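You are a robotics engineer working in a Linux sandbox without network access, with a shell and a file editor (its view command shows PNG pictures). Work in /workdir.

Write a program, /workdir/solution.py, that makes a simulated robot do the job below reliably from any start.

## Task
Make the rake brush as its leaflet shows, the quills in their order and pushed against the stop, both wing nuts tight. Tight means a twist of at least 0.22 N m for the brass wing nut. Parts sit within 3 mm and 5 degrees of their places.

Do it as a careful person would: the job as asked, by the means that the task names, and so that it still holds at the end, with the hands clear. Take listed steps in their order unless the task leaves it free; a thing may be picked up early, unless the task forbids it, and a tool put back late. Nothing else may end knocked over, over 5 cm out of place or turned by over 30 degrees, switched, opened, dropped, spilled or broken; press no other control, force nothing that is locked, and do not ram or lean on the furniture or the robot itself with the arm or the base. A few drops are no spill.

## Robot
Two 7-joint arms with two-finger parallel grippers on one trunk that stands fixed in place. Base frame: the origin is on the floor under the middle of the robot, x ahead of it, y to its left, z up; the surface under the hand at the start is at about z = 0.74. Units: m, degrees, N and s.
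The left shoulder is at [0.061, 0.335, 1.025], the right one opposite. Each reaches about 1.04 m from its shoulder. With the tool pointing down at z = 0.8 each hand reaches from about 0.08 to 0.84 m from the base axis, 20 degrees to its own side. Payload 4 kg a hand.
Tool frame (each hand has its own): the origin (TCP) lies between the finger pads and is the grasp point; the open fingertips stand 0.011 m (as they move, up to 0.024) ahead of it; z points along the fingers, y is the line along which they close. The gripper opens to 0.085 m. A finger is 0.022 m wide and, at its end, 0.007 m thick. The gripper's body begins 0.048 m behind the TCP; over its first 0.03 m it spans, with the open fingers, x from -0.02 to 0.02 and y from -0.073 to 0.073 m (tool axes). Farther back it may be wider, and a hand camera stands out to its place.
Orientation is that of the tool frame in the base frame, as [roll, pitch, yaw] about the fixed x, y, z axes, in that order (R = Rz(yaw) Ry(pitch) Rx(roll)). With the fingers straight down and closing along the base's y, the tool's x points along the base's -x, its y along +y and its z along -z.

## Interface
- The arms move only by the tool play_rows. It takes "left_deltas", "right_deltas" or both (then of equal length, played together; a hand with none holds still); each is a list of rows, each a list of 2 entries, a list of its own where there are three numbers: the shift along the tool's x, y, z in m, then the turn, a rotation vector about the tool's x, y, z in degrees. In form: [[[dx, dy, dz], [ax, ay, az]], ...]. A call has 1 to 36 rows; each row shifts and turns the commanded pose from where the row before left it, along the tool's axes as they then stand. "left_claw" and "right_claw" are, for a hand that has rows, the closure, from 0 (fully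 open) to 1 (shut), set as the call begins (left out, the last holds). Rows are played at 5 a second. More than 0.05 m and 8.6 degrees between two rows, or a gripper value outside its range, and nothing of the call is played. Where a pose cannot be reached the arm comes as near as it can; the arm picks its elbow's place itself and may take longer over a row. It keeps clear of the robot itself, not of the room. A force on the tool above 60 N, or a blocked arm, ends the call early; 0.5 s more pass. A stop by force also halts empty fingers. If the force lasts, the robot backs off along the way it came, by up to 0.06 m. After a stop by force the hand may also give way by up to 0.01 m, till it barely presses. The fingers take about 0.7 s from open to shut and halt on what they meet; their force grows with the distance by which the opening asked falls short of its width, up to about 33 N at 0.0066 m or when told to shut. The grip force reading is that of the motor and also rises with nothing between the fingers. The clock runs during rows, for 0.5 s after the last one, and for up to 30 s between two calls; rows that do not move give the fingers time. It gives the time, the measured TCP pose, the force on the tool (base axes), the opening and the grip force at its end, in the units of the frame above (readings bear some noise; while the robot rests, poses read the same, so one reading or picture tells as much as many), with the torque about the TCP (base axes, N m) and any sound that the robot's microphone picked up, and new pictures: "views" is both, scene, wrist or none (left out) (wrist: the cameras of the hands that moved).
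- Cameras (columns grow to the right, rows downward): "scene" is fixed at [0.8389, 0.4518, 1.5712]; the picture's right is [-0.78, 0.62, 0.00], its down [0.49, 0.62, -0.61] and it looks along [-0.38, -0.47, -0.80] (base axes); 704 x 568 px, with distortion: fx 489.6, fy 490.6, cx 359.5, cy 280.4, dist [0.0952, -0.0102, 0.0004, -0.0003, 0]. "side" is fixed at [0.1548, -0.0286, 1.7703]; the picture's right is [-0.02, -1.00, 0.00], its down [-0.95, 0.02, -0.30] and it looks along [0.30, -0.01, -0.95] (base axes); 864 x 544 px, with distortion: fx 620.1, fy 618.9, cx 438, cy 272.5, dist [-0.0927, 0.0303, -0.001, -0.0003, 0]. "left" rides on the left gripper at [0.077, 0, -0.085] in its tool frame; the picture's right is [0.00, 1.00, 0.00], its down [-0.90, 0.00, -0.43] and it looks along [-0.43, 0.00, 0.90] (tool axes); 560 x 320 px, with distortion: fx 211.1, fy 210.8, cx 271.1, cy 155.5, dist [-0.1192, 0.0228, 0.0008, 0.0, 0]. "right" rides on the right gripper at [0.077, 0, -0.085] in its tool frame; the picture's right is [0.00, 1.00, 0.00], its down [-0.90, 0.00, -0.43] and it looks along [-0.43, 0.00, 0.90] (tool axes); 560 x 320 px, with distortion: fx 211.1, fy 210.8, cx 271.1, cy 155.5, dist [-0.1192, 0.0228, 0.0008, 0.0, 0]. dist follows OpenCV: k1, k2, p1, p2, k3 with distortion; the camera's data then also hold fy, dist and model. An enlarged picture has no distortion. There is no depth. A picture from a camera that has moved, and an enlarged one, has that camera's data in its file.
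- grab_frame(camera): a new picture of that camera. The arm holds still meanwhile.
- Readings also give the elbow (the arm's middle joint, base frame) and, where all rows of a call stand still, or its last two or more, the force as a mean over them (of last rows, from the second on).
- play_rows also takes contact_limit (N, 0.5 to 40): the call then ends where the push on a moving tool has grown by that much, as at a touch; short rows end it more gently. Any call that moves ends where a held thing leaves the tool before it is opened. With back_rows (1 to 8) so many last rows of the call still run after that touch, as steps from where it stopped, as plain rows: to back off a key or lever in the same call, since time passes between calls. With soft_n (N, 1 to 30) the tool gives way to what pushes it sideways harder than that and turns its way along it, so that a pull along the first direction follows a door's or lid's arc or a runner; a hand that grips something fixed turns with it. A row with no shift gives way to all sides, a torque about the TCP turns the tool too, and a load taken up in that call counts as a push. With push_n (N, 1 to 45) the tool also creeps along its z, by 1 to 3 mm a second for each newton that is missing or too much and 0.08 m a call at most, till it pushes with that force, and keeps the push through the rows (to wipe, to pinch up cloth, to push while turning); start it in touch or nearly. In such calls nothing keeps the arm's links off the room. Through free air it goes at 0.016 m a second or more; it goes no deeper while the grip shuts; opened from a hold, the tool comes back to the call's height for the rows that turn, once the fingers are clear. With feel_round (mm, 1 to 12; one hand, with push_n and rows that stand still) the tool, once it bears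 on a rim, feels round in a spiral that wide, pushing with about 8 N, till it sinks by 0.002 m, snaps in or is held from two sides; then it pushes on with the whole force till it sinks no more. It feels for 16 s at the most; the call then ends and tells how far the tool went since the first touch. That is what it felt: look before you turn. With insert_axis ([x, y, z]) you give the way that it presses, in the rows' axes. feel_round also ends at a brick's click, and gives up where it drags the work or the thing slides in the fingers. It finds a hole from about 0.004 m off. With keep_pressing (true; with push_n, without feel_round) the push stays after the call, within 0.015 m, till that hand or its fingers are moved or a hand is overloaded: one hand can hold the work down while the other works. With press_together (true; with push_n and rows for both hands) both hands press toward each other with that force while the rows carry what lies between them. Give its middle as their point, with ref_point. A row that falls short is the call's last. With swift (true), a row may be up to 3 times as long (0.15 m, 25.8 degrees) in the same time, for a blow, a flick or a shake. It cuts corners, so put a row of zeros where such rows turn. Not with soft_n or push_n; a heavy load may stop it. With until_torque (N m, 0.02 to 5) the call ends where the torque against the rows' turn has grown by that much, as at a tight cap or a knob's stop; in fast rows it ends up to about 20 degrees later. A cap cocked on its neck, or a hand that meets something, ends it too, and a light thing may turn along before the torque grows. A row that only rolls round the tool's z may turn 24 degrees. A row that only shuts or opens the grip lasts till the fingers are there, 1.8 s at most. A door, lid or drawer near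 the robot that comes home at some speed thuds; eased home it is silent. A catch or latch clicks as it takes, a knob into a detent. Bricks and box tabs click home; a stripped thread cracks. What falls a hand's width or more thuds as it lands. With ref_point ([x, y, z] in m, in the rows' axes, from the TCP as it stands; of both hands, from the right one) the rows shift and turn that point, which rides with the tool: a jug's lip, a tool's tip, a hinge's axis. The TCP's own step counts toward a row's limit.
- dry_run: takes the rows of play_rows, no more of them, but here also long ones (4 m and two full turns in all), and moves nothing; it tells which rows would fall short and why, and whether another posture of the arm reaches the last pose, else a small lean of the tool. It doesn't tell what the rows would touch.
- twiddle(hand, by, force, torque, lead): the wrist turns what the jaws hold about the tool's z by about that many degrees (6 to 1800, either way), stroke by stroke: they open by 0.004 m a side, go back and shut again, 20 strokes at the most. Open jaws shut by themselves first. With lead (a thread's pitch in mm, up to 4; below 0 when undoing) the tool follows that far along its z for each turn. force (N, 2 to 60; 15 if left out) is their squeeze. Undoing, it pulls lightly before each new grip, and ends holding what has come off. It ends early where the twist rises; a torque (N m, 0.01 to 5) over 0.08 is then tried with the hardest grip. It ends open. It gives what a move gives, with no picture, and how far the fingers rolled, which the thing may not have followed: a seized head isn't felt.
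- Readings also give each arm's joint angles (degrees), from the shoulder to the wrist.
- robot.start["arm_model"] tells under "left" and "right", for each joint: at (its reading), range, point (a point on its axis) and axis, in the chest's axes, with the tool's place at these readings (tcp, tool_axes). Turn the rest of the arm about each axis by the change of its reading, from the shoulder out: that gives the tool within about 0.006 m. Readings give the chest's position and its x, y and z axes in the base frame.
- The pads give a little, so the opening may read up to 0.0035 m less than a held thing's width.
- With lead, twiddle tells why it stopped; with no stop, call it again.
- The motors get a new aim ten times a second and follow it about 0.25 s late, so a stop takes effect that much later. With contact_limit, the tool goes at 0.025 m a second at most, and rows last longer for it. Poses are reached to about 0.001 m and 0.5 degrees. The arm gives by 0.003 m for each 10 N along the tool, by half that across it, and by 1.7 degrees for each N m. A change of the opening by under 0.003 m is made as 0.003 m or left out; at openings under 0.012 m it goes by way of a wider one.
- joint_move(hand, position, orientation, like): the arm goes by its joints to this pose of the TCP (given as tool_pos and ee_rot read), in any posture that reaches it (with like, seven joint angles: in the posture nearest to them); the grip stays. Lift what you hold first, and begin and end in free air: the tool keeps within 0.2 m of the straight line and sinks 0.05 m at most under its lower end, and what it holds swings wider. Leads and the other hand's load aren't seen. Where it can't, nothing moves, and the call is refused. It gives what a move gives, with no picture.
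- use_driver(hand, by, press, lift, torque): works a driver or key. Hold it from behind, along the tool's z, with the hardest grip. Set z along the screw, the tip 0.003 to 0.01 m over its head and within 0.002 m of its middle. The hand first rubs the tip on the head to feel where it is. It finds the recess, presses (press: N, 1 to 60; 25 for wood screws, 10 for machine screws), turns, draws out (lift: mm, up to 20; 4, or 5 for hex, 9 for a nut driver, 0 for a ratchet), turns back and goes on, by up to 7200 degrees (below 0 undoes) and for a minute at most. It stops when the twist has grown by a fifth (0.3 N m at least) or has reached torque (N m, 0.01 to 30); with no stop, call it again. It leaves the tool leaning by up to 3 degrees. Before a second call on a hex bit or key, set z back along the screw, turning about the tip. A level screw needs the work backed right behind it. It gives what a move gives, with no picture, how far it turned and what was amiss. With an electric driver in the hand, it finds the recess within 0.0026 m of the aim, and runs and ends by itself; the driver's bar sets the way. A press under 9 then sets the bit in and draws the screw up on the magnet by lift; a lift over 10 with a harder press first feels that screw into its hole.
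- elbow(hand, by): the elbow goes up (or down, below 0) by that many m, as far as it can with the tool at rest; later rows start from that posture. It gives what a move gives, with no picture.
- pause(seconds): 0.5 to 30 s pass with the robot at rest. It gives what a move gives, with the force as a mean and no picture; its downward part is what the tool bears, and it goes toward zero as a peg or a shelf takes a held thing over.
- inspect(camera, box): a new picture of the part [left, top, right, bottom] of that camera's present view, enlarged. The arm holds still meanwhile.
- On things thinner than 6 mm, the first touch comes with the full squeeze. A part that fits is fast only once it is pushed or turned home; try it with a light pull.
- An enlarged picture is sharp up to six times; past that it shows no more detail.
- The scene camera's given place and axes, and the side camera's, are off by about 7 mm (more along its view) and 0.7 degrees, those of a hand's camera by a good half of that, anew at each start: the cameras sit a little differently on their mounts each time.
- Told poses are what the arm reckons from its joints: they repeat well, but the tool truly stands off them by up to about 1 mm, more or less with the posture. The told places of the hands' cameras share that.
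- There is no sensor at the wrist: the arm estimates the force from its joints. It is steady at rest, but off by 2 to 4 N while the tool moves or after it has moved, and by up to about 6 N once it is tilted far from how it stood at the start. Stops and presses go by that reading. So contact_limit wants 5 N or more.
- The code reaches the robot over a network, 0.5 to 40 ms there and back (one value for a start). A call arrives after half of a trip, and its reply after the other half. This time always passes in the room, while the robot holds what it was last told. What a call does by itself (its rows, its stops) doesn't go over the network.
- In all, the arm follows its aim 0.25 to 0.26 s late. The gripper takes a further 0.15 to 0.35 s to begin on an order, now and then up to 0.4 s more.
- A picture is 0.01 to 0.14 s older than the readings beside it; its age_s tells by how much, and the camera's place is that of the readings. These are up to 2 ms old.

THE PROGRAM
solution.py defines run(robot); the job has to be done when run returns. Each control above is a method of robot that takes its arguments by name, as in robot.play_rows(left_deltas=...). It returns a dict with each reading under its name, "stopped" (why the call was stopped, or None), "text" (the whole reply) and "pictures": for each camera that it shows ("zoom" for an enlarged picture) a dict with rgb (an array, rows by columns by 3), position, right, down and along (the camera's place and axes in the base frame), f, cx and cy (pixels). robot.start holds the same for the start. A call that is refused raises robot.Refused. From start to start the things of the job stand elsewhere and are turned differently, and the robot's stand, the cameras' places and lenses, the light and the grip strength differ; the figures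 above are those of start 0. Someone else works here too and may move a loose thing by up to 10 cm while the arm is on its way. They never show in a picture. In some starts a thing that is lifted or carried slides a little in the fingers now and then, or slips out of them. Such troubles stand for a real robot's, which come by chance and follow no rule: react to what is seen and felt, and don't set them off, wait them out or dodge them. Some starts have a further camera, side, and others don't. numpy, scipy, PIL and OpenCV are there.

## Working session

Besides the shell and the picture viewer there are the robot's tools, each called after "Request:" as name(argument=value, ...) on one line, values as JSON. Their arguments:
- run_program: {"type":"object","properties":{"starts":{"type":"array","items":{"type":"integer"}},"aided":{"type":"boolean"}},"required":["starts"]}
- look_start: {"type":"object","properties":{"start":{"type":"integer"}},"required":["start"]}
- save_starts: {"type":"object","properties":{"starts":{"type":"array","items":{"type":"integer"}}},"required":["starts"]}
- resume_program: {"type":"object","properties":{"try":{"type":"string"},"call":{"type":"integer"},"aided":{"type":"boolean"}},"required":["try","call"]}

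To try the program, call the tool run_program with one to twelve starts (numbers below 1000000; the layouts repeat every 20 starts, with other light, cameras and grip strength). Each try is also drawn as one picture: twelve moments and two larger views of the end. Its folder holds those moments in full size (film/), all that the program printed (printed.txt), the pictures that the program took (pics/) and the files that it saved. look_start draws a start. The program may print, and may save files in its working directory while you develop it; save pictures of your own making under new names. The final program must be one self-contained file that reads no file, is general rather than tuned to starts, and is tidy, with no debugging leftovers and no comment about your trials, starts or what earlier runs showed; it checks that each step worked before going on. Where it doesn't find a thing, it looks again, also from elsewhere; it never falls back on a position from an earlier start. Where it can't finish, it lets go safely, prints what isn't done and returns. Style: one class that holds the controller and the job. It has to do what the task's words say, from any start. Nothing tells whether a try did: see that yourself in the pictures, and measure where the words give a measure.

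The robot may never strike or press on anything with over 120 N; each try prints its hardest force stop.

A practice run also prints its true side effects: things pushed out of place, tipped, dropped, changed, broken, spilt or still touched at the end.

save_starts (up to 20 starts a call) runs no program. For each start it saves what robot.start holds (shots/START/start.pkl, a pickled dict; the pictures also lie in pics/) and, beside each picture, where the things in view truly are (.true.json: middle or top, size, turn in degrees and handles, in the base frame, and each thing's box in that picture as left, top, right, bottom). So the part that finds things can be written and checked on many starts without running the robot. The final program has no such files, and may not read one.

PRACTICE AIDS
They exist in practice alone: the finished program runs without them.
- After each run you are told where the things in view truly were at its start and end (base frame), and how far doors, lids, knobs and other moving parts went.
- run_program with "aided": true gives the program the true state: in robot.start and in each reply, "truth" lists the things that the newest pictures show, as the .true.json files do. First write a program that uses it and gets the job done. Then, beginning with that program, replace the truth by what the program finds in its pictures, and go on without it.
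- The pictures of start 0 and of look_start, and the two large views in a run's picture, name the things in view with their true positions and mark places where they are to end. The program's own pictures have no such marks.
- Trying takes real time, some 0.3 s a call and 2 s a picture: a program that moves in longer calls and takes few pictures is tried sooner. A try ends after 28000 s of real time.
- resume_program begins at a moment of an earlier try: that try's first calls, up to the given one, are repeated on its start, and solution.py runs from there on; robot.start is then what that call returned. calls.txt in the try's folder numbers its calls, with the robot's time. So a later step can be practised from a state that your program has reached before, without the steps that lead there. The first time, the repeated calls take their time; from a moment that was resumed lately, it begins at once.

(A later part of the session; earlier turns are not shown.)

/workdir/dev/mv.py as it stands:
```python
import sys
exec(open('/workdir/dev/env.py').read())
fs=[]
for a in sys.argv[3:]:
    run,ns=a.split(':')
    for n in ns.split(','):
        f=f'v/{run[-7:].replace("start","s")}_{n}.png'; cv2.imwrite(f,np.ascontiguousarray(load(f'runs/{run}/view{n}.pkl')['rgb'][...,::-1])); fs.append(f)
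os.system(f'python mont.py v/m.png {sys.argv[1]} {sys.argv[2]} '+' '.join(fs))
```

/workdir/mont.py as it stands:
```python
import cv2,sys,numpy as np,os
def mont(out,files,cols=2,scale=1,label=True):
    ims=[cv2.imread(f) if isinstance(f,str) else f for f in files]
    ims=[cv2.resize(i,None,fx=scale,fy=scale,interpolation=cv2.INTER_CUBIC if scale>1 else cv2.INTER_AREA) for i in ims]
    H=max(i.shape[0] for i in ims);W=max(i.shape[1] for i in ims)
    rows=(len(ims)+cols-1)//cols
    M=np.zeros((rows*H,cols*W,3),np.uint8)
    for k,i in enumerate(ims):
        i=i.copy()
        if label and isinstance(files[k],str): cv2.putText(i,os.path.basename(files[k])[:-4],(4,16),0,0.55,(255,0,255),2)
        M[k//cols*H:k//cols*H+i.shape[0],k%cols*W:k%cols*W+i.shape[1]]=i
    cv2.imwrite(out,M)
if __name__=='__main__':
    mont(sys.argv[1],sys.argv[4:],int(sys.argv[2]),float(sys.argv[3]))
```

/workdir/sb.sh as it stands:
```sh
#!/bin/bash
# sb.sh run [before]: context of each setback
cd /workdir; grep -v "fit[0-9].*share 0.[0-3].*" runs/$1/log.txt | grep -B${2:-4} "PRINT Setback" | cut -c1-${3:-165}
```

Request:
run_program(starts=[5,7,12,16,2,0,14,4,8,1,6,10], aided=true)

```text
start 5: the program ran to its end; ended at 151 s after 75 calls; force stops 0; side effects: none; picture: runs/029_start5/film.png
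truly, at the start (base frame, m): rake brush paddle middle [0.516, -0.033, 0.764], turned 158.0 degrees; pine needle quill middle [0.477, -0.249, 0.752], turned 0.0 degrees; flax quill middle [0.629, -0.25, 0.752], turned 0.0 degrees; iris leaf quill middle [0.401, -0.249, 0.752], turned 0.0 degrees; coconut fibre quill middle [0.591, -0.25, 0.752], turned 0.0 degrees; iris leaf quill middle [0.515, -0.249, 0.752], turned 0.0 degrees; flax quill middle [0.44, -0.249, 0.752], turned 180.0 degrees; pine needle quill middle [0.554, -0.249, 0.752], turned 180.0 degrees; cork strip middle [0.444, 0.165, 0.755], turned 10.0 degrees; red clamp bar middle [0.453, 0.279, 0.754], turned -34.0 degrees; brass wing nut middle [0.343, 0.084, 0.747], turned 59.0 degrees; brass wing nut middle [0.325, -0.152, 0.747], turned 57.0 degrees; bar rest middle [0.439, 0.192, 0.746], turned -80.0 degrees; quill rest middle [0.515, -0.223, 0.745], turned -90.0 degrees; purple paint pan middle [0.557, -0.498, 0.748], turned -90.0 degrees; rake brush leaflet middle [0.843, -0.038, 0.873], turned -77.0 degrees
truly, at the end (base frame, m): rake brush paddle middle [0.441, -0.034, 0.764], turned -107.0 degrees; pine needle quill middle [0.491, -0.199, 0.76], turned 161.0 degrees; flax quill middle [0.628, -0.25, 0.752], turned 0.0 degrees; iris leaf quill middle [0.4, -0.249, 0.752], turned 0.0 degrees; coconut fibre quill middle [0.59, -0.25, 0.752], turned 0.0 degrees; iris leaf quill middle [0.514, -0.249, 0.752], turned 0.0 degrees; flax quill middle [0.44, -0.249, 0.752], turned 180.0 degrees; pine needle quill middle [0.554, -0.249, 0.752], turned 180.0 degrees; cork strip middle [0.444, 0.165, 0.755], turned 10.0 degrees; red clamp bar middle [0.453, 0.279, 0.754], turned -34.0 degrees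; brass wing nut middle [0.343, 0.084, 0.747], turned 59.0 degrees; brass wing nut middle [0.325, -0.152, 0.747], turned 57.0 degrees; quill rest middle [0.515, -0.223, 0.745], turned -90.0 degrees; red t-shirt middle [0.539, 0.671, 0.756], its own corners (two of the hem, then the upper outer ends) [[0.467, 0.622, 0.742], [0.643, 0.555, 0.752], [0.623, 0.658, 0.749], [0.561, 0.781, 0.741]], the middle of its top edge [0.624, 0.629, 0.746], 36% lying open; purple paint pan middle [0.557, -0.498, 0.748], turned -90.0 degrees; rake brush leaflet middle [0.843, -0.038, 0.873], turned -77.0 degrees
Setback: dropped on purpose
 ~~~~^^^^^^^^^^^^
  File "solution.py", line 1306, in w
    r = g(self, *a, **k)
  File "solution.py", line 1089, in lay_quill
    hand = self.fetch(("right", "left"), [quill], self.paddle @ place)
  File "solution.py", line 964, in fetch
    hold = self.grip(view.hand, shape, self.approach(shape, near, view))
  File "solution.py", line 910, in grip
    self.take(hand, thing, pose, grasp, hold)
    ~~~~~~~~~^^^^^^^^^^^^^^^^^^^^^^^^^^^^^^^^
  File "solution.py", line 1302, in w
    if name == 'take' and a[4] is not a[1].holds[0]: _log('HOLD', a[1].name, _f(a[4].point * 1e3), 'open %.0f turn %d' % (a[4].opening * 1e3, a[4].turn), 'final' * a[4].final)
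                                                                                                                                                          ~~~~~~~~^~~~~~~~~~~~
TypeError: can't multiply sequence by non-int of type 'numpy.bool'

start 7: the program ran to its end; ended at 200 s after 115 calls; force stops 0; side effects: none; picture: runs/029_start7/film.png
truly, at the start (base frame, m): rake brush paddle middle [0.494, -0.066, 0.764], turned -5.0 degrees; pine needle quill middle [0.431, -0.339, 0.752], turned -7.0 degrees; flax quill middle [0.582, -0.356, 0.752], turned -7.0 degrees; iris leaf quill middle [0.356, -0.33, 0.752], turned -7.0 degrees; coconut fibre quill middle [0.544, -0.352, 0.752], turned -7.0 degrees; iris leaf quill middle [0.469, -0.343, 0.752], turned -7.0 degrees; flax quill middle [0.395, -0.335, 0.752], turned 173.0 degrees; pine needle quill middle [0.508, -0.348, 0.752], turned 173.0 degrees; cork strip middle [0.469, 0.118, 0.755], turned -1.0 degrees; red clamp bar middle [0.505, 0.265, 0.753], turned -59.0 degrees; brass wing nut middle [0.336, 0.042, 0.747], turned 132.0 degrees; brass wing nut middle [0.344, -0.056, 0.747], turned -82.0 degrees; quill rest middle [0.473, -0.317, 0.745], turned -97.0 degrees; bar rest middle [0.469, 0.146, 0.746], turned -91.0 degrees; purple paint pan middle [0.557, -0.548, 0.748], turned -90.0 degrees; black paint pan middle [0.619, -0.548, 0.748], turned -90.0 degrees
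truly, at the end (base frame, m): rake brush paddle middle [0.469, -0.065, 0.764], turned -70.0 degrees; pine needle quill middle [0.532, 0.042, 0.756], turned -69.0 degrees; flax quill middle [0.58, -0.356, 0.752], turned -6.0 degrees; iris leaf quill middle [0.353, -0.33, 0.752], turned -6.0 degrees; coconut fibre quill middle [0.542, -0.351, 0.752], turned -6.0 degrees; iris leaf quill middle [0.467, -0.343, 0.752], turned -6.0 degrees; flax quill middle [0.545, 0.02, 0.756], turned 110.0 degrees; pine needle quill middle [0.504, -0.347, 0.752], turned -6.0 degrees; cork strip middle [0.469, 0.118, 0.755], turned -1.0 degrees; red clamp bar middle [0.505, 0.265, 0.753], turned -59.0 degrees; brass wing nut middle [0.336, 0.042, 0.747], turned 132.0 degrees; brass wing nut middle [0.344, -0.056, 0.747], turned -82.0 degrees; bar rest middle [0.469, 0.146, 0.746], turned -91.0 degrees; red t-shirt middle [0.54, 0.621, 0.756], its own corners (two of the hem, then the upper outer ends) [[0.467, 0.572, 0.742], [0.643, 0.504, 0.752], [0.623, 0.608, 0.749], [0.561, 0.731, 0.741]], the middle of its top edge [0.625, 0.578, 0.746], 36% lying open; rake brush leaflet middle [0.827, -0.11, 0.873], turned -85.0 degrees; quill rest middle [0.47, -0.317, 0.745], turned -96.0 degrees
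Setback: dropped on purpose
Setback: dropped on purpose
 ~~~~^^^^^^^^^^^^
  File "solution.py", line 1306, in w
    r = g(self, *a, **k)
  File "solution.py", line 1089, in lay_quill
    hand = self.fetch(("right", "left"), [quill], self.paddle @ place)
  File "solution.py", line 964, in fetch
    hold = self.grip(view.hand, shape, self.approach(shape, near, view))
  File "solution.py", line 910, in grip
    self.take(hand, thing, pose, grasp, hold)
    ~~~~~~~~~^^^^^^^^^^^^^^^^^^^^^^^^^^^^^^^^
  File "solution.py", line 1302, in w
    if name == 'take' and a[4] is not a[1].holds[0]: _log('HOLD', a[1].name, _f(a[4].point * 1e3), 'open %.0f turn %d' % (a[4].opening * 1e3, a[4].turn), 'final' * a[4].final)
                                                                                                                                                          ~~~~~~~~^~~~~~~~~~~~
TypeError: can't multiply sequence by non-int of type 'numpy.bool'

start 12: the program ran to its end; ended at 588 s after 327 calls; force stops 0; side effects: none; picture: runs/029_start12/film.png
truly, at the start (base frame, m): rake brush paddle middle [0.494, -0.062, 0.764], turned -93.0 degrees; pine needle quill middle [0.426, -0.314, 0.752], turned -2.0 degrees; flax quill middle [0.578, -0.321, 0.752], turned -2.0 degrees; iris leaf quill middle [0.35, -0.311, 0.752], turned -2.0 degrees; coconut fibre quill middle [0.54, -0.319, 0.752], turned -2.0 degrees; iris leaf quill middle [0.464, -0.316, 0.752], turned -2.0 degrees; flax quill middle [0.389, -0.313, 0.752], turned 178.0 degrees; pine needle quill middle [0.503, -0.318, 0.752], turned 178.0 degrees; cork strip middle [0.522, 0.097, 0.755], turned 0.0 degrees; red clamp bar middle [0.666, 0.215, 0.746], turned 172.0 degrees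; brass wing nut middle [0.349, -0.057, 0.747], turned -26.0 degrees; brass wing nut middle [0.402, -0.218, 0.747], turned -158.0 degrees; bar rest middle [0.522, 0.125, 0.746], turned -90.0 degrees; purple paint pan middle [0.557, -0.548, 0.748], turned -90.0 degrees; black paint pan middle [0.619, -0.548, 0.748], turned -90.0 degrees; quill rest middle [0.466, -0.289, 0.745], turned -92.0 degrees
truly, at the end (base frame, m): rake brush paddle middle [0.486, -0.061, 0.764], turned -93.0 degrees; pine needle quill middle [0.578, -0.145, 0.756], turned 87.0 degrees; flax quill middle [0.586, -0.016, 0.756], turned 88.0 degrees; iris leaf quill middle [0.581, -0.093, 0.756], turned 87.0 degrees; coconut fibre quill middle [0.583, -0.066, 0.756], turned 87.0 degrees; iris leaf quill middle [0.584, -0.041, 0.756], turned 88.0 degrees; flax quill middle [0.58, -0.118, 0.756], turned -92.0 degrees; pine needle quill middle [0.587, 0.011, 0.756], turned -93.0 degrees; cork strip middle [0.526, 0.042, 0.77], turned -31.0 degrees; red clamp bar middle [0.666, 0.215, 0.746], turned 172.0 degrees; brass wing nut middle [0.349, -0.057, 0.747], turned -26.0 degrees; brass wing nut middle [0.402, -0.218, 0.747], turned -158.0 degrees; purple paint pan middle [0.557, -0.548, 0.748], turned -90.0 degrees; red t-shirt middle [0.539, 0.621, 0.756], its own corners (two of the hem, then the upper outer ends) [[0.467, 0.572, 0.742], [0.643, 0.505, 0.752], [0.623, 0.608, 0.749], [0.561, 0.731, 0.741]], the middle of its top edge [0.624, 0.579, 0.746], 36% lying open; brown paint pan middle [0.557, -0.608, 0.748], turned -90.0 degrees; black paint pan middle [0.619, -0.548, 0.748], turned -90.0 degrees
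Setback: dropped on purpose
Setback: dropped on purpose
Setback: dropped on purpose
Setback: the cork strip is not to be seen
Setback: the cork strip is not to be seen
Setback: the cork strip is not to be seen
Setback: the cork strip is not to be seen
Setback: the cork strip is not to be seen
Setback: the cork strip is not to be seen
Setback: the cork strip is not to be seen
Setback: the cork strip is not to be seen
Setback: the cork strip is not to be seen
Not done: laying the cork strip; laying the red clamp bar; tightening the left wing nut; tightening the right wing nut

start 16: the program ran to its end; ended at 124 s after 61 calls; force stops 0; side effects: none; picture: runs/029_start16/film.png
truly, at the start (base frame, m): rake brush paddle middle [0.523, -0.051, 0.764], turned -82.0 degrees; pine needle quill middle [0.478, -0.271, 0.752], turned -7.0 degrees; flax quill middle [0.629, -0.29, 0.752], turned -7.0 degrees; iris leaf quill middle [0.403, -0.261, 0.752], turned -7.0 degrees; coconut fibre quill middle [0.591, -0.285, 0.752], turned -7.0 degrees; iris leaf quill middle [0.516, -0.275, 0.752], turned -7.0 degrees; flax quill middle [0.442, -0.266, 0.752], turned 173.0 degrees; pine needle quill middle [0.555, -0.28, 0.752], turned 173.0 degrees; cork strip middle [0.578, 0.144, 0.755], turned 1.0 degrees; red clamp bar middle [0.569, 0.299, 0.746], turned 169.0 degrees; brass wing nut middle [0.406, 0.12, 0.747], turned 85.0 degrees; brass wing nut middle [0.452, -0.118, 0.749], turned -44.0 degrees; quill rest middle [0.52, -0.249, 0.745], turned -97.0 degrees; bar rest middle [0.577, 0.172, 0.746], turned -89.0 degrees; purple paint pan middle [0.607, -0.498, 0.748], turned -90.0 degrees; black paint pan middle [0.669, -0.498, 0.748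], turned -90.0 degrees
truly, at the end (base frame, m): rake brush paddle middle [0.523, -0.051, 0.764], turned -82.0 degrees; pine needle quill middle [0.595, 0.072, 0.756], turned -25.0 degrees; flax quill middle [0.629, -0.29, 0.752], turned -7.0 degrees; iris leaf quill middle [0.403, -0.261, 0.752], turned -7.0 degrees; coconut fibre quill middle [0.591, -0.285, 0.752], turned -7.0 degrees; iris leaf quill middle [0.516, -0.275, 0.752], turned -7.0 degrees; flax quill middle [0.442, -0.266, 0.752], turned 173.0 degrees; pine needle quill middle [0.555, -0.28, 0.752], turned 173.0 degrees; cork strip middle [0.578, 0.144, 0.755], turned 1.0 degrees; red clamp bar middle [0.569, 0.299, 0.746], turned 169.0 degrees; brass wing nut middle [0.406, 0.12, 0.747], turned 85.0 degrees; brass wing nut middle [0.452, -0.118, 0.749], turned -44.0 degrees; bar rest middle [0.577, 0.172, 0.746], turned -89.0 degrees; quill rest middle [0.52, -0.249, 0.745], turned -97.0 degrees; red t-shirt middle [0.589, 0.672, 0.756], its own corners (two of the hem, then the upper outer ends) [[0.517, 0.622, 0.742], [0.693, 0.555, 0.752], [0.673, 0.658, 0.749], [0.611, 0.781, 0.741]], the middle of its top edge [0.674, 0.629, 0.746], 36% lying open; rake brush leaflet middle [0.875, -0.08, 0.873], turned -105.0 degrees
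Setback: dropped on purpose
 ~~~~^^^^^^^^^^^^
  File "solution.py", line 1306, in w
    r = g(self, *a, **k)
  File "solution.py", line 1089, in lay_quill
    hand = self.fetch(("right", "left"), [quill], self.paddle @ place)
  File "solution.py", line 964, in fetch
    hold = self.grip(view.hand, shape, self.approach(shape, near, view))
  File "solution.py", line 910, in grip
    self.take(hand, thing, pose, grasp, hold)
    ~~~~~~~~~^^^^^^^^^^^^^^^^^^^^^^^^^^^^^^^^
  File "solution.py", line 1302, in w
    if name == 'take' and a[4] is not a[1].holds[0]: _log('HOLD', a[1].name, _f(a[4].point * 1e3), 'open %.0f turn %d' % (a[4].opening * 1e3, a[4].turn), 'final' * a[4].final)
                                                                                                                                                          ~~~~~~~~^~~~~~~~~~~~
TypeError: can't multiply sequence by non-int of type 'numpy.bool'

start 2: the program ran to its end; ended at 313 s after 186 calls; force stops 0; side effects: none; picture: runs/029_start2/film.png
truly, at the start (base frame, m): rake brush paddle middle [0.496, 0.012, 0.764], turned -81.0 degrees; pine needle quill middle [0.456, -0.24, 0.752], turned -10.0 degrees; flax quill middle [0.606, -0.266, 0.752], turned -10.0 degrees; iris leaf quill middle [0.381, -0.227, 0.752], turned -10.0 degrees; coconut fibre quill middle [0.568, -0.26, 0.752], turned -10.0 degrees; iris leaf quill middle [0.493, -0.246, 0.752], turned -10.0 degrees; flax quill middle [0.42, -0.234, 0.752], turned 170.0 degrees; pine needle quill middle [0.532, -0.253, 0.752], turned 170.0 degrees; cork strip middle [0.449, 0.214, 0.755], turned 0.0 degrees; red clamp bar middle [0.455, 0.379, 0.746], turned 12.0 degrees; brass wing nut middle [0.345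, 0.114, 0.747], turned -26.0 degrees; brass wing nut middle [0.546, -0.124, 0.749], turned -106.0 degrees; bar rest middle [0.449, 0.242, 0.746], turned -90.0 degrees; rake brush leaflet middle [0.757, 0.057, 0.873], turned -92.0 degrees; quill rest middle [0.499, -0.22, 0.745], turned -100.0 degrees; purple paint pan middle [0.557, -0.448, 0.748], turned -90.0 degrees
truly, at the end (base frame, m): rake brush paddle middle [0.46, 0.031, 0.764], turned -89.0 degrees; pine needle quill middle [0.556, 0.111, 0.756], turned 91.0 degrees; flax quill middle [0.603, -0.266, 0.752], turned -10.0 degrees; iris leaf quill middle [0.559, 0.007, 0.756], turned 91.0 degrees; coconut fibre quill middle [0.557, 0.034, 0.756], turned 91.0 degrees; iris leaf quill middle [0.557, 0.06, 0.756], turned 91.0 degrees; flax quill middle [0.556, 0.085, 0.756], turned 92.0 degrees; pine needle quill middle [0.528, -0.252, 0.752], turned -10.0 degrees; cork strip middle [0.449, 0.214, 0.755], turned 0.0 degrees; red clamp bar middle [0.455, 0.379, 0.746], turned 12.0 degrees; brass wing nut middle [0.345, 0.114, 0.747], turned -26.0 degrees; brass wing nut middle [0.545, -0.123, 0.749], turned -111.0 degrees; rake brush leaflet middle [0.757, 0.057, 0.873], turned -92.0 degrees; quill rest middle [0.496, -0.22, 0.745], turned -100.0 degrees; bar rest middle [0.449, 0.242, 0.746], turned -90.0 degrees; red t-shirt middle [0.539, 0.721, 0.756], its own corners (two of the hem, then the upper outer ends) [[0.467, 0.672, 0.742], [0.643, 0.605, 0.752], [0.623, 0.708, 0.749], [0.561, 0.831, 0.741]], the middle of its top edge [0.624, 0.679, 0.746], 36% lying open
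Setback: dropped on purpose
Setback: dropped on purpose
Setback: dropped on purpose
 ~~~~^^^^^^^^^^^^
  File "solution.py", line 1306, in w
    r = g(self, *a, **k)
  File "solution.py", line 1089, in lay_quill
    hand = self.fetch(("right", "left"), [quill], self.paddle @ place)
  File "solution.py", line 964, in fetch
    hold = self.grip(view.hand, shape, self.approach(shape, near, view))
  File "solution.py", line 910, in grip
    self.take(hand, thing, pose, grasp, hold)
    ~~~~~~~~~^^^^^^^^^^^^^^^^^^^^^^^^^^^^^^^^
  File "solution.py", line 1302, in w
    if name == 'take' and a[4] is not a[1].holds[0]: _log('HOLD', a[1].name, _f(a[4].point * 1e3), 'open %.0f turn %d' % (a[4].opening * 1e3, a[4].turn), 'final' * a[4].final)
                                                                                                                                                          ~~~~~~~~^~~~~~~~~~~~
TypeError: can't multiply sequence by non-int of type 'numpy.bool'

start 0: the program ran to its end; ended at 122 s after 61 calls; force stops 0; side effects: none; picture: runs/029_start0/film.png
truly, at the start (base frame, m): rake brush paddle middle [0.496, -0.022, 0.764], turned -100.0 degrees; pine needle quill middle [0.471, -0.282, 0.752], turned -2.0 degrees; flax quill middle [0.622, -0.287, 0.752], turned -2.0 degrees; iris leaf quill middle [0.395, -0.28, 0.752], turned -2.0 degrees; coconut fibre quill middle [0.584, -0.286, 0.752], turned -2.0 degrees; iris leaf quill middle [0.508, -0.284, 0.752], turned -2.0 degrees; flax quill middle [0.434, -0.281, 0.752], turned 178.0 degrees; pine needle quill middle [0.548, -0.285, 0.752], turned 178.0 degrees; cork strip middle [0.481, 0.167, 0.755], turned 5.0 degrees; red clamp bar middle [0.612, 0.309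, 0.746], turned -177.0 degrees; brass wing nut middle [0.345, 0.052, 0.747], turned 160.0 degrees; brass wing nut middle [0.34, -0.024, 0.747], turned 81.0 degrees; quill rest middle [0.51, -0.257, 0.745], turned -92.0 degrees; bar rest middle [0.479, 0.194, 0.746], turned -85.0 degrees; purple paint pan middle [0.557, -0.498, 0.748], turned -90.0 degrees; black paint pan middle [0.619, -0.498, 0.748], turned -90.0 degrees
truly, at the end (base frame, m): rake brush paddle middle [0.496, -0.022, 0.764], turned -100.0 degrees; pine needle quill middle [0.472, -0.283, 0.752], turned -2.0 degrees; flax quill middle [0.625, -0.287, 0.752], turned 178.0 degrees; iris leaf quill middle [0.396, -0.281, 0.752], turned -2.0 degrees; coconut fibre quill middle [0.587, -0.286, 0.752], turned 178.0 degrees; iris leaf quill middle [0.51, -0.284, 0.752], turned -2.0 degrees; flax quill middle [0.435, -0.282, 0.752], turned 179.0 degrees; pine needle quill middle [0.602, -0.043, 0.756], turned -107.0 degrees; cork strip middle [0.481, 0.167, 0.755], turned 5.0 degrees; red clamp bar middle [0.612, 0.309, 0.746], turned -177.0 degrees; brass wing nut middle [0.345, 0.052, 0.747], turned 160.0 degrees; brass wing nut middle [0.34, -0.024, 0.747], turned 81.0 degrees; rake brush leaflet middle [0.795, -0.012, 0.873], turned -81.0 degrees; quill rest middle [0.511, -0.257, 0.745], turned -92.0 degrees; bar rest middle [0.479, 0.194, 0.746], turned -85.0 degrees; red t-shirt middle [0.539, 0.671, 0.756], its own corners (two of the hem, then the upper outer ends) [[0.467, 0.622, 0.742], [0.643, 0.555, 0.752], [0.623, 0.658, 0.749], [0.561, 0.781, 0.741]], the middle of its top edge [0.624, 0.629, 0.746], 36% lying open
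Setback: dropped on purpose
 ~~~~^^^^^^^^^^^^
  File "solution.py", line 1306, in w
    r = g(self, *a, **k)
  File "solution.py", line 1089, in lay_quill
    hand = self.fetch(("right", "left"), [quill], self.paddle @ place)
  File "solution.py", line 964, in fetch
    hold = self.grip(view.hand, shape, self.approach(shape, near, view))
  File "solution.py", line 910, in grip
    self.take(hand, thing, pose, grasp, hold)
    ~~~~~~~~~^^^^^^^^^^^^^^^^^^^^^^^^^^^^^^^^
  File "solution.py", line 1302, in w
    if name == 'take' and a[4] is not a[1].holds[0]: _log('HOLD', a[1].name, _f(a[4].point * 1e3), 'open %.0f turn %d' % (a[4].opening * 1e3, a[4].turn), 'final' * a[4].final)
                                                                                                                                                          ~~~~~~~~^~~~~~~~~~~~
TypeError: can't multiply sequence by non-int of type 'numpy.bool'

start 14: the program ran to its end; ended at 326 s after 178 calls; force stops 0; side effects: none; picture: runs/029_start14/film.png
truly, at the start (base frame, m): rake brush paddle middle [0.52, 0.02, 0.764], turned -90.0 degrees; pine needle quill middle [0.493, -0.231, 0.752], turned 6.0 degrees; flax quill middle [0.644, -0.216, 0.752], turned 6.0 degrees; iris leaf quill middle [0.418, -0.239, 0.752], turned 6.0 degrees; coconut fibre quill middle [0.607, -0.22, 0.752], turned 6.0 degrees; iris leaf quill middle [0.531, -0.228, 0.752], turned 6.0 degrees; flax quill middle [0.457, -0.235, 0.752], turned -174.0 degrees; pine needle quill middle [0.57, -0.224, 0.752], turned -174.0 degrees; cork strip middle [0.506, 0.186, 0.755], turned 0.0 degrees; red clamp bar middle [0.556, 0.388, 0.746], turned -19.0 degrees; brass wing nut middle [0.513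, 0.114, 0.749], turned -73.0 degrees; brass wing nut middle [0.498, -0.122, 0.747], turned -173.0 degrees; quill rest middle [0.529, -0.201, 0.745], turned -84.0 degrees; bar rest middle [0.506, 0.214, 0.746], turned -90.0 degrees; purple paint pan middle [0.607, -0.448, 0.748], turned -90.0 degrees; black paint pan middle [0.669, -0.448, 0.748], turned -90.0 degrees
truly, at the end (base frame, m): rake brush paddle middle [0.518, 0.021, 0.764], turned -89.0 degrees; pine needle quill middle [0.493, -0.231, 0.752], turned 6.0 degrees; flax quill middle [0.614, 0.075, 0.756], turned 91.0 degrees; iris leaf quill middle [0.417, -0.239, 0.752], turned 6.0 degrees; coconut fibre quill middle [0.606, -0.22, 0.752], turned 6.0 degrees; iris leaf quill middle [0.531, -0.141, 0.754], turned 24.0 degrees; flax quill middle [0.456, -0.235, 0.752], turned -174.0 degrees; pine needle quill middle [0.615, 0.101, 0.756], turned -89.0 degrees; cork strip middle [0.506, 0.186, 0.755], turned 0.0 degrees; red clamp bar middle [0.556, 0.388, 0.746], turned -19.0 degrees; brass wing nut middle [0.513, 0.114, 0.749], turned -73.0 degrees; brass wing nut middle [0.5, -0.122, 0.747], turned -173.0 degrees; quill rest middle [0.529, -0.201, 0.745], turned -84.0 degrees; purple paint pan middle [0.607, -0.448, 0.748], turned -90.0 degrees; red t-shirt middle [0.59, 0.721, 0.756], its own corners (two of the hem, then the upper outer ends) [[0.517, 0.672, 0.742], [0.693, 0.604, 0.752], [0.673, 0.708, 0.749], [0.611, 0.831, 0.741]], the middle of its top edge [0.675, 0.678, 0.746], 36% lying open; bar rest middle [0.506, 0.214, 0.746], turned -90.0 degrees
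Setback: dropped on purpose
Setback: the right hand fell short of its aim
Setback: dropped on purpose
Setback: dropped on purpose
 ~~~~^^^^^^^^^^^^
  File "solution.py", line 1306, in w
    r = g(self, *a, **k)
  File "solution.py", line 1089, in lay_quill
    hand = self.fetch(("right", "left"), [quill], self.paddle @ place)
  File "solution.py", line 964, in fetch
    hold = self.grip(view.hand, shape, self.approach(shape, near, view))
  File "solution.py", line 910, in grip
    self.take(hand, thing, pose, grasp, hold)
    ~~~~~~~~~^^^^^^^^^^^^^^^^^^^^^^^^^^^^^^^^
  File "solution.py", line 1302, in w
    if name == 'take' and a[4] is not a[1].holds[0]: _log('HOLD', a[1].name, _f(a[4].point * 1e3), 'open %.0f turn %d' % (a[4].opening * 1e3, a[4].turn), 'final' * a[4].final)
                                                                                                                                                          ~~~~~~~~^~~~~~~~~~~~
TypeError: can't multiply sequence by non-int of type 'numpy.bool'

start 4: the program ran to its end; ended at 430 s after 232 calls; force stops 0; side effects: none; picture: runs/029_start4/film.png
truly, at the start (base frame, m): rake brush paddle middle [0.483, -0.037, 0.764], turned -101.0 degrees; pine needle quill middle [0.427, -0.256, 0.752], turned -4.0 degrees; flax quill middle [0.579, -0.266, 0.752], turned -4.0 degrees; iris leaf quill middle [0.351, -0.251, 0.752], turned -4.0 degrees; coconut fibre quill middle [0.541, -0.263, 0.752], turned -4.0 degrees; iris leaf quill middle [0.465, -0.259, 0.752], turned -4.0 degrees; flax quill middle [0.391, -0.254, 0.752], turned 176.0 degrees; pine needle quill middle [0.504, -0.261, 0.752], turned 176.0 degrees; cork strip middle [0.529, 0.167, 0.755], turned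 0.0 degrees; red clamp bar middle [0.496, 0.296, 0.746], turned -42.0 degrees; brass wing nut middle [0.352, 0.13, 0.747], turned 39.0 degrees; brass wing nut middle [0.426, -0.144, 0.749], turned -36.0 degrees; bar rest middle [0.529, 0.195, 0.746], turned -90.0 degrees; quill rest middle [0.467, -0.232, 0.745], turned -94.0 degrees; rake brush leaflet middle [0.781, 0.047, 0.873], turned -96.0 degrees; purple paint pan middle [0.557, -0.498, 0.748], turned -90.0 degrees
truly, at the end (base frame, m): rake brush paddle middle [0.483, -0.037, 0.764], turned -100.0 degrees; pine needle quill middle [0.427, -0.256, 0.752], turned -4.0 degrees; flax quill middle [0.579, -0.266, 0.752], turned -4.0 degrees; iris leaf quill middle [0.351, -0.251, 0.752], turned -4.0 degrees; coconut fibre quill middle [0.541, -0.264, 0.752], turned -4.0 degrees; iris leaf quill middle [0.465, -0.259, 0.752], turned -4.0 degrees; flax quill middle [0.391, -0.254, 0.752], turned 176.0 degrees; pine needle quill middle [0.504, -0.261, 0.752], turned 176.0 degrees; cork strip middle [0.529, 0.167, 0.755], turned 0.0 degrees; red clamp bar middle [0.496, 0.296, 0.746], turned -42.0 degrees; brass wing nut middle [0.475, 0.146, 0.757], turned 94.0 degrees; brass wing nut middle [0.428, -0.167, 0.749], turned 116.0 degrees; purple paint pan middle [0.557, -0.498, 0.748], turned -90.0 degrees; brown paint pan middle [0.557, -0.558, 0.748], turned -90.0 degrees; black paint pan middle [0.619, -0.498, 0.748], turned -90.0 degrees; red paint pan middle [0.557, -0.618, 0.748], turned -90.0 degrees
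Not done: laying the pine quill; laying the flax quill; laying the iris quill; laying the coconut quill; laying the iris quill; laying the flax quill; laying the pine quill; laying the cork strip; laying the red clamp bar; tightening the left wing nut; tightening the right wing nut

start 8: the program ran to its end; ended at 361 s after 193 calls; force stops 0; side effects: rake nut is still touched; picture: runs/029_start8/film.png
truly, at the start (base frame, m): rake brush paddle middle [0.518, 0.03, 0.764], turned -94.0 degrees; pine needle quill middle [0.382, -0.249, 0.752], turned 0.0 degrees; flax quill middle [0.534, -0.249, 0.752], turned 0.0 degrees; iris leaf quill middle [0.306, -0.25, 0.752], turned 0.0 degrees; coconut fibre quill middle [0.496, -0.249, 0.752], turned 0.0 degrees; iris leaf quill middle [0.42, -0.249, 0.752], turned 0.0 degrees; flax quill middle [0.346, -0.25, 0.752], turned -180.0 degrees; pine needle quill middle [0.46, -0.249, 0.752], turned -180.0 degrees; cork strip middle [0.423, 0.215, 0.755], turned -5.0 degrees; red clamp bar middle [0.573, 0.355, 0.746], turned -5.0 degrees; brass wing nut middle [0.358, 0.051, 0.749], turned -94.0 degrees; brass wing nut middle [0.304, 0.026, 0.749], turned -71.0 degrees; bar rest middle [0.425, 0.243, 0.746], turned -95.0 degrees; quill rest middle [0.421, -0.223, 0.745], turned -90.0 degrees; rake brush leaflet middle [0.77, 0.095, 0.873], turned -82.0 degrees; purple paint pan middle [0.507, -0.448, 0.748], turned -90.0 degrees
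truly, at the end (base frame, m): rake brush paddle middle [0.489, 0.007, 0.764], turned -84.0 degrees; pine needle quill middle [0.382, -0.249, 0.752], turned 0.0 degrees; flax quill middle [0.534, -0.249, 0.752], turned 0.0 degrees; iris leaf quill middle [0.306, -0.25, 0.752], turned 0.0 degrees; coconut fibre quill middle [0.496, -0.249, 0.752], turned 0.0 degrees; iris leaf quill middle [0.42, -0.249, 0.752], turned 0.0 degrees; flax quill middle [0.346, -0.25, 0.752], turned -180.0 degrees; pine needle quill middle [0.46, -0.249, 0.752], turned -180.0 degrees; cork strip middle [0.423, 0.215, 0.755], turned -5.0 degrees; red clamp bar middle [0.573, 0.355, 0.746], turned -5.0 degrees; brass wing nut middle [0.446, 0.123, 0.813], turned -137.0 degrees; brass wing nut middle [0.479, -0.135, 0.749], turned -82.0 degrees; bar rest middle [0.425, 0.243, 0.746], turned -95.0 degrees; brown paint pan middle [0.507, -0.508, 0.748], turned -90.0 degrees; purple paint pan middle [0.507, -0.448, 0.748], turned -90.0 degrees; red paint pan middle [0.507, -0.568, 0.748], turned -90.0 degrees
Setback 3 the wing nut is not to be seen
Setback 4 the lying wing nut is not where it was
l last):
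  File "solution.py", line 1334, in run
    _main(robot)
    ~~~~~^^^^^^^
  File "solution.py", line 1414, in _main
    if k in (4, 8): _drop_nuts(me, k + 100, 8); me.finish()
                    ~~~~~~~~~~^^^^^^^^^^^^^^^^
  File "solution.py", line 1368, in _drop_nuts
    me.hop(hand, hand_pose(spot + rng.uniform(0.07, 0.1) * UP, 180 + rng.uniform(-60, 60), rng.uniform(0, 45)))
    ~~~~~~^^^^^^^^^^^^^^^^^^^^^^^^^^^^^^^^^^^^^^^^^^^^^^^^^^^^^^^^^^^^^^^^^^^^^^^^^^^^^^^^^^^^^^^^^^^^^^^^^^^^^
  File "solution.py", line 686, in hop
    self.move(hand, above[0], *drawn_back, above[1], goal, **options)
    ~~~~~~~~~^^^^^^^^^^^^^^^^^^^^^^^^^^^^^^^^^^^^^^^^^^^^^^^^^^^^^^^^
  File "solution.py", line 1306, in w
    r = g(self, *a, **k)
  File "solution.py", line 678, in move
    raise RuntimeError(f"the {hand} hand fell short of its aim")
RuntimeError: the left hand fell short of its aim

start 1: the program ran to its end; ended at 796 s after 404 calls; force stops 0; side effects: none; picture: runs/029_start1/film.png
truly, at the start (base frame, m): rake brush paddle middle [0.417, -0.01, 0.764], turned -92.0 degrees; pine needle quill middle [0.417, -0.248, 0.752], turned 1.0 degrees; flax quill middle [0.569, -0.246, 0.752], turned 1.0 degrees; iris leaf quill middle [0.341, -0.249, 0.752], turned 1.0 degrees; coconut fibre quill middle [0.531, -0.247, 0.752], turned 1.0 degrees; iris leaf quill middle [0.455, -0.247, 0.752], turned 1.0 degrees; flax quill middle [0.381, -0.248, 0.752], turned -179.0 degrees; pine needle quill middle [0.495, -0.247, 0.752], turned -179.0 degrees; cork strip middle [0.474, 0.233, 0.755], turned 2.0 degrees; red clamp bar middle [0.565, 0.037, 0.746], turned -84.0 degrees; brass wing nut middle [0.389, 0.139, 0.747], turned -142.0 degrees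; brass wing nut middle [0.276, -0.13, 0.747], turned 53.0 degrees; rake brush leaflet middle [0.771, 0.045, 0.873], turned -77.0 degrees; bar rest middle [0.473, 0.261, 0.746], turned -88.0 degrees; quill rest middle [0.455, -0.221, 0.745], turned -89.0 degrees; purple paint pan middle [0.507, -0.448, 0.748], turned -90.0 degrees
truly, at the end (base frame, m): rake brush paddle middle [0.366, -0.05, 0.764], turned -86.0 degrees; pine needle quill middle [0.457, 0.035, 0.756], turned 94.0 degrees; flax quill middle [0.466, -0.094, 0.756], turned 94.0 degrees; iris leaf quill middle [0.465, -0.069, 0.756], turned 94.0 degrees; coconut fibre quill middle [0.462, -0.043, 0.756], turned 94.0 degrees; iris leaf quill middle [0.46, -0.017, 0.756], turned 94.0 degrees; flax quill middle [0.458, 0.009, 0.756], turned 94.0 degrees; pine needle quill middle [0.469, -0.12, 0.756], turned 94.0 degrees; cork strip middle [0.429, -0.045, 0.765], turned -86.0 degrees; red clamp bar middle [0.429, -0.045, 0.774], turned -86.0 degrees; brass wing nut middle [0.423, 0.055, 0.788], turned -66.0 degrees; brass wing nut middle [0.437, -0.145, 0.789], turned -84.0 degrees; brown paint pan middle [0.507, -0.508, 0.748], turned -90.0 degrees; purple paint pan middle [0.507, -0.448, 0.748], turned -90.0 degrees; red paint pan middle [0.507, -0.568, 0.748], turned -90.0 degrees; yellow paint pan middle [0.569, -0.508, 0.748], turned -90.0 degrees
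The rake brush is made.

start 6: the program ran to its end; ended at 819 s after 417 calls; force stops 0; side effects: none; picture: runs/029_start6/film.png
truly, at the start (base frame, m): rake brush paddle middle [0.59, -0.006, 0.764], turned -7.0 degrees; pine needle quill middle [0.502, -0.26, 0.752], turned -5.0 degrees; flax quill middle [0.654, -0.273, 0.752], turned -5.0 degrees; iris leaf quill middle [0.426, -0.253, 0.752], turned -5.0 degrees; coconut fibre quill middle [0.616, -0.269, 0.752], turned -5.0 degrees; iris leaf quill middle [0.54, -0.263, 0.752], turned -5.0 degrees; flax quill middle [0.466, -0.257, 0.752], turned 175.0 degrees; pine needle quill middle [0.579, -0.266, 0.752], turned 175.0 degrees; cork strip middle [0.609, 0.184, 0.755], turned 6.0 degrees; red clamp bar middle [0.603, 0.24, 0.758], turned 6.0 degrees; brass wing nut middle [0.419, 0.073, 0.747], turned 52.0 degrees; brass wing nut middle [0.426, 0.003, 0.747], turned -76.0 degrees; bar rest middle [0.606, 0.212, 0.746], turned -84.0 degrees; quill rest middle [0.543, -0.237, 0.745], turned -95.0 degrees; purple paint pan middle [0.607, -0.498, 0.748], turned -90.0 degrees; black paint pan middle [0.669, -0.498, 0.748], turned -90.0 degrees
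truly, at the end (base frame, m): rake brush paddle middle [0.534, -0.022, 0.764], turned -75.0 degrees; pine needle quill middle [0.609, 0.077, 0.756], turned 105.0 degrees; flax quill middle [0.641, -0.049, 0.756], turned 104.0 degrees; iris leaf quill middle [0.634, -0.023, 0.756], turned 105.0 degrees; coconut fibre quill middle [0.628, 0.002, 0.756], turned 105.0 degrees; iris leaf quill middle [0.621, 0.027, 0.756], turned 105.0 degrees; flax quill middle [0.615, 0.052, 0.756], turned 105.0 degrees; pine needle quill middle [0.648, -0.073, 0.756], turned 104.0 degrees; cork strip middle [0.596, -0.006, 0.765], turned -75.0 degrees; red clamp bar middle [0.596, -0.006, 0.774], turned -76.0 degrees; brass wing nut middle [0.571, 0.091, 0.788], turned -52.0 degrees; brass wing nut middle [0.622, -0.103, 0.789], turned 103.0 degrees; purple paint pan middle [0.607, -0.498, 0.748], turned -90.0 degrees; brown paint pan middle [0.607, -0.558, 0.748], turned -90.0 degrees; red paint pan middle [0.607, -0.618, 0.748], turned -90.0 degrees; black paint pan middle [0.669, -0.498, 0.748], turned -90.0 degrees
The rake brush is made.

start 10: the program ran to its end; ended at 917 s after 478 calls; force stops 0; side effects: none; picture: runs/029_start10/film.png
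truly, at the start (base frame, m): rake brush paddle middle [0.579, -0.098, 0.764], turned -83.0 degrees; pine needle quill middle [0.596, -0.307, 0.752], turned -1.0 degrees; flax quill middle [0.748, -0.309, 0.752], turned -1.0 degrees; iris leaf quill middle [0.52, -0.305, 0.752], turned -1.0 degrees; coconut fibre quill middle [0.71, -0.309, 0.752], turned -1.0 degrees; iris leaf quill middle [0.634, -0.307, 0.752], turned -1.0 degrees; flax quill middle [0.56, -0.306, 0.752], turned 179.0 degrees; pine needle quill middle [0.674, -0.308, 0.752], turned 179.0 degrees; cork strip middle [0.67, 0.096, 0.755], turned 20.0 degrees; red clamp bar middle [0.644, 0.191, 0.746], turned 18.0 degrees; brass wing nut middle [0.459, 0.11, 0.747], turned 69.0 degrees; brass wing nut middle [0.434, -0.078, 0.747], turned 95.0 degrees; quill rest middle [0.636, -0.281, 0.745], turned -91.0 degrees; purple paint pan middle [0.657, -0.548, 0.748], turned -90.0 degrees; black paint pan middle [0.719, -0.548, 0.748], turned -90.0 degrees; brown paint pan middle [0.657, -0.608, 0.748], turned -90.0 degrees
truly, at the end (base frame, m): rake brush paddle middle [0.516, -0.112, 0.764], turned -70.0 degrees; pine needle quill middle [0.58, -0.005, 0.756], turned 110.0 degrees; flax quill middle [0.625, -0.127, 0.756], turned -70.0 degrees; iris leaf quill middle [0.598, -0.054, 0.756], turned -70.0 degrees; coconut fibre quill middle [0.607, -0.079, 0.756], turned -70.0 degrees; iris leaf quill middle [0.616, -0.103, 0.756], turned -70.0 degrees; flax quill middle [0.589, -0.03, 0.756], turned -70.0 degrees; pine needle quill middle [0.634, -0.151, 0.756], turned -69.0 degrees; cork strip middle [0.576, -0.09, 0.765], turned -70.0 degrees; red clamp bar middle [0.577, -0.09, 0.774],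 turned -70.0 degrees; brass wing nut middle [0.611, -0.183, 0.789], turned 93.0 degrees; brass wing nut middle [0.542, 0.004, 0.788], turned -39.0 degrees; purple paint pan middle [0.657, -0.548, 0.748], turned -90.0 degrees; red t-shirt middle [0.639, 0.622, 0.756], its own corners (two of the hem, then the upper outer ends) [[0.567, 0.572, 0.742], [0.743, 0.505, 0.752], [0.723, 0.608, 0.749], [0.661, 0.731, 0.741]], the middle of its top edge [0.724, 0.579, 0.746], 36% lying open; brown paint pan middle [0.657, -0.608, 0.748], turned -90.0 degrees; black paint pan middle [0.719, -0.548, 0.748], turned -90.0 degrees
Setback: the lying wing nut is not where it was
Setback: it found no way there; nothing moved
The rake brush is made.
```

```bash
cd /workdir && sed -i "s/'final' \* a\[4\].final/'final' * bool(a[4].final)/" dev/debug.py && ./sb.sh 029_start10 8; echo; ./sb.sh 029_start14 5 | sed -n 1,40p; echo; grep -n "DROP" runs/029_start12/log.txt; awk '/DROP cork/{f=1} f' runs/029_start12/log.txt | grep -v "paddle views\|quill views" | head -24 | cut -c1-150
```

```text
[208] fit135 wing nut views [208] share 0.98 d -0.0 -0.0 2.6 0.0 0.0 -48.4 at 532.1 4.3 45.1 yaw -115.4 lean 0.0 roll 0.0
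[208] fit138 wing nut views [208] share 1.00 d -0.0 0.0 2.5 0.0 0.0 40.9 at 532.1 4.2 45.0 yaw 63.9 lean 0.0 roll 0.0
[208] fit139 wing nut views [208] share 0.98 d -0.0 0.0 2.5 0.0 0.0 11.2 at 532.1 4.3 45.0 yaw 64.2 lean 0.0 roll 0.0
[208] fit140 wing nut views [208] share 0.98 d 0.0 0.0 2.5 0.0 0.0 -18.6 at 532.1 4.3 45.0 yaw 64.4 lean 0.0 roll 0.0
[208] levels {'left': np.float64(45.01709177033519)}
[208] == start_nut right
[212] fit142 lying wing nut views [212] share 0.95 d 0.1 1.4 0.0 1.4 -0.0 -10.1 at 450.3 113.4 7.0 yaw -20.1 lean -0.1 roll 1.4
[212] fit143 tilted wing nut views [212] share 0.56 d 1.3 -1.8 0.0 0.0 0.0 -0.5 at 452.6 111.9 11.1 yaw -20.5 lean 0.0 roll 0.0
[214] PRINT Setback: the lying wing nut is not where it was
--
[423] opening right 0.0 -> 13.6
[424] STOP play_rows stopped in row 9 (right hand): the torque grew by the amount asked; the commanded pose is now the measured one
[424] roll 180 t 820.9 z 69.6 yaw -111.1 F -2.0 -1.2 0.8 Tz 0.16 open 14.0 j7 21.3 oF 1.6 1.3 13.2
[425] roll 3 t 821.8 z 69.6 yaw -113.1 F -1.4 -2.1 0.5 Tz 0.87 open 14.3 j7 19.7 oF 1.6 1.4 13.1
[426] opening right 46.0 -> 46.5
[428] opening left 0.0 -> 0.0
[429] move left miss -5.6 2.4 6.0 -0.4 -0.1 -0.3 F 1.0 1.4 0.3 j 42 44 26 103 -86 40 113
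[431] REFUSED joint_move it found no way there; nothing moved
[431] PRINT Setback: it found no way there; nothing moved

[35] move right miss -0.2 1.0 -0.2 -0.0 -0.0 0.3 F -0.8 -0.8 1.4 j 25 48 18 90 -19 45 -83
[36] opening right 0.0 -> 11.5
[37] DROP pine quill row 12 of 15 at -49.4 9.4 90.8
[38] opening right 22.0 -> 21.5
[41] opening right 0.0 -> 0.0
[41] PRINT Setback: dropped on purpose
--
[56] == lay_quill 0
[58] fit012 pine quill views [58] share 0.97 d -1.4 -1.2 2.4 0.0 -0.7 0.5 at 559.3 96.2 14.4 yaw 28.5 lean 0.7 roll -0.0
[60] fit013 pine quill views [58, 60] share 0.96 d 0.4 -1.1 3.1 0.0 0.7 0.4 at 560.2 95.4 17.6 yaw 28.9 lean -0.0 roll -0.0
[60] fit014 pine quill views [58, 60] share 0.96 d 0.0 -0.0 0.2 -0.0 0.3 0.0 at 560.2 95.4 17.8 yaw 28.9 lean -0.3 roll -0.0
[60] approach pine quill at 560.2 95.4 17.8 yaw 29 lean -0.3
[62] PRINT Setback: the right hand fell short of its aim
--
[112] move right miss 0.0 -0.4 0.0 0.1 -0.0 -0.2 F -1.2 -1.1 0.6 j 20 55 14 72 -14 55 -87
[113] opening right 0.0 -> 11.5
[114] DROP flax quill row 8 of 15 at 69.9 33.4 89.6
[115] opening right 22.0 -> 21.5
[118] opening right 0.0 -> 0.0
[118] PRINT Setback: dropped on purpose
--
[152] move right miss -0.2 -0.3 -0.2 0.2 0.1 0.1 F -0.5 -0.9 1.9 j 39 49 39 99 -40 47 -65
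[153] opening right 0.0 -> 11.5
[154] DROP iris quill row 8 of 15 at 88.6 -18.9 90.1
[155] opening right 22.0 -> 21.5
[158] opening right 0.0 -> 0.0
[158] PRINT Setback: dropped on purpose

30:[51] DROP flax quill row 5 of 16 at 161.9 27.3 89.8
114:[133] DROP flax quill row 7 of 16 at 157.5 -88.5 90.1
171:[189] DROP cork strip row 6 of 15 at -102.0 -11.3 89.9
[189] DROP cork strip row 6 of 15 at -102.0 -11.3 89.9
[190] opening left 40.0 -> 39.9
[193] opening left 0.0 -> 0.0
[193] PRINT Setback: dropped on purpose
[193] == get_bearings
[194] opening left 34.0 -> 34.0
[206] == clear_strip 7
[210] fit098 cork strip views [210] share 0.45 d -0.3 3.7 -0.3 -0.0 -0.0 0.0 at 532.3 24.7 11.7 yaw 148.0 lean 0.0 roll -0.0
[210] PRINT Setback: the cork strip is not to be seen
[210] == get_bearings
[221] == clear_strip 7
[223] fit104 cork strip views [223] share 0.46 d 3.1 3.8 2.2 -0.0 -1.2 -0.3 at 517.4 34.4 14.2 yaw 147.7 lean 1.2 roll 0.0
[223] PRINT Setback: the cork strip is not to be seen
[223] == get_bearings
[235] == clear_strip 7
[237] fit110 cork strip views [237] share 0.41 d -0.3 -1.5 -5.0 -0.0 -0.8 -0.2 at 541.0 39.1 7.0 yaw 147.8 lean 0.8 roll 0.0
[237] PRINT Setback: the cork strip is not to be seen
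[237] == get_bearings
[249] == clear_strip 7
[253] fit116 cork strip views [253] share 0.40 d -1.0 -1.8 -6.2 -0.0 -1.4 0.1 at 543.8 39.0 5.8 yaw 148.1 lean 1.4 roll -0.0
[253] PRINT Setback: the cork strip is not to be seen
[253] == get_bearings
[264] == clear_strip 7
[267] move left miss -1.7 2.3 0.3 -0.2 -0.2 0.3 F -0.6 1.2 0.4 j 16 25 -11 99 6 46 -1
```

```bash
cd /workdir && python dev/mv.py 3 0.8 029_start12:210,223,206 029_start10:212,214 029_start14:60; awk '{n=substr($1,2)+0} n>=212 && n<=216' runs/029_start10/log.txt | cut -c1-150; grep -A14 "^\[42[89]\]\|^\[430\]" runs/029_start10/text.txt | grep -i "play_rows\|left_tool\|left_ee\|left_joint\|left_elbow\|short" | cut -c1-200; grep -A6 "^\[6[12]\]" runs/029_start14/text.txt | cut -c1-250
```

```text
[212] fit141 wing nut views [212] share 0.22 d 0.3 -0.5 0.0 0.0 0.0 -3.0 at 455.8 108.5 0.0 yaw 167.0 lean 0.0 roll 0.0
[212] fit142 lying wing nut views [212] share 0.95 d 0.1 1.4 0.0 1.4 -0.0 -10.1 at 450.3 113.4 7.0 yaw -20.1 lean -0.1 roll 1.4
[212] fit143 tilted wing nut views [212] share 0.56 d 1.3 -1.8 0.0 0.0 0.0 -0.5 at 452.6 111.9 11.1 yaw -20.5 lean 0.0 roll 0.0
[212] fit144 upturned wing nut views [212] share 0.13 d -0.1 0.1 0.0 0.0 0.0 3.0 at 456.1 107.9 18.0 yaw 173.0 lean 0.0 roll 0.0
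[214] fit145 lying wing nut views [212, 214] share 0.00 d 0.4 -0.5 -2.3 -2.6 -0.0 -0.4 at 450.5 112.8 4.7 yaw -20.5 lean -0.1 roll -1.2
[214] fit146 lying wing nut views [212, 214] share 0.00 d 0.0 -0.0 -0.3 -0.5 0.0 -0.1 at 450.6 112.7 4.4 yaw -20.6 lean -0.1 roll -1.7
[214] PRINT Setback: the lying wing nut is not where it was
[214] == get_bearings
[428] play_rows {'left_deltas': 1, 'left_claw': 1.0} 
left_tool_pos: [0.5512, -0.0302, 0.8038]
left_ee_rot: [-179.8, -35.3, -67.4]
left_joint angles: [40.9, 46.8, 24.9, 103.6, -90.3, 39.1, 118.2]
left_elbow: [0.297, 0.1319, 1.3109]
[429] play_rows {'left_deltas': 3} 
left_tool_pos: [0.5486, -0.0301, 0.8257]
left_ee_rot: [179.6, -35.2, -67.0]
left_joint angles: [41.5, 44.2, 25.7, 103.4, -85.6, 39.7, 113.2]
left_elbow: [0.285, 0.139, 1.3251]
[430] play_rows {'left_deltas': 7} 
left_tool_pos: [0.5486, -0.0295, 0.8999]
left_ee_rot: [-179.7, 0.2, -67.4]
left_joint angles: [58.2, 53.9, 51.9, 62.8, -39.9, 79.8, 54.4]
left_elbow: [0.2481, 0.0432, 1.2682]
[61] play_rows {'right_deltas': 4, 'right_claw': 0.7411764705882353} 
 clock: 124.6
left_tool_pos: [0.4601, 0.4797, 0.9605]
left_ee_rot: [-179.9, -0.1, -60.1]
left_force: [-0.1, 1.3, -0.1]
left_ft_torque: [-0.07, -0.1, -0.1]
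left_opening: 0.0853
--
[62] play_rows {'right_deltas': 2, 'right_claw': 0.7411764705882353} 
 clock: 125.6
left_tool_pos: [0.4601, 0.4797, 0.9604]
left_ee_rot: [-179.9, -0.1, -60.1]
left_force: [0.0, 1.3, -0.1]
left_ft_torque: [-0.08, -0.1, -0.11]
left_opening: 0.0853
```

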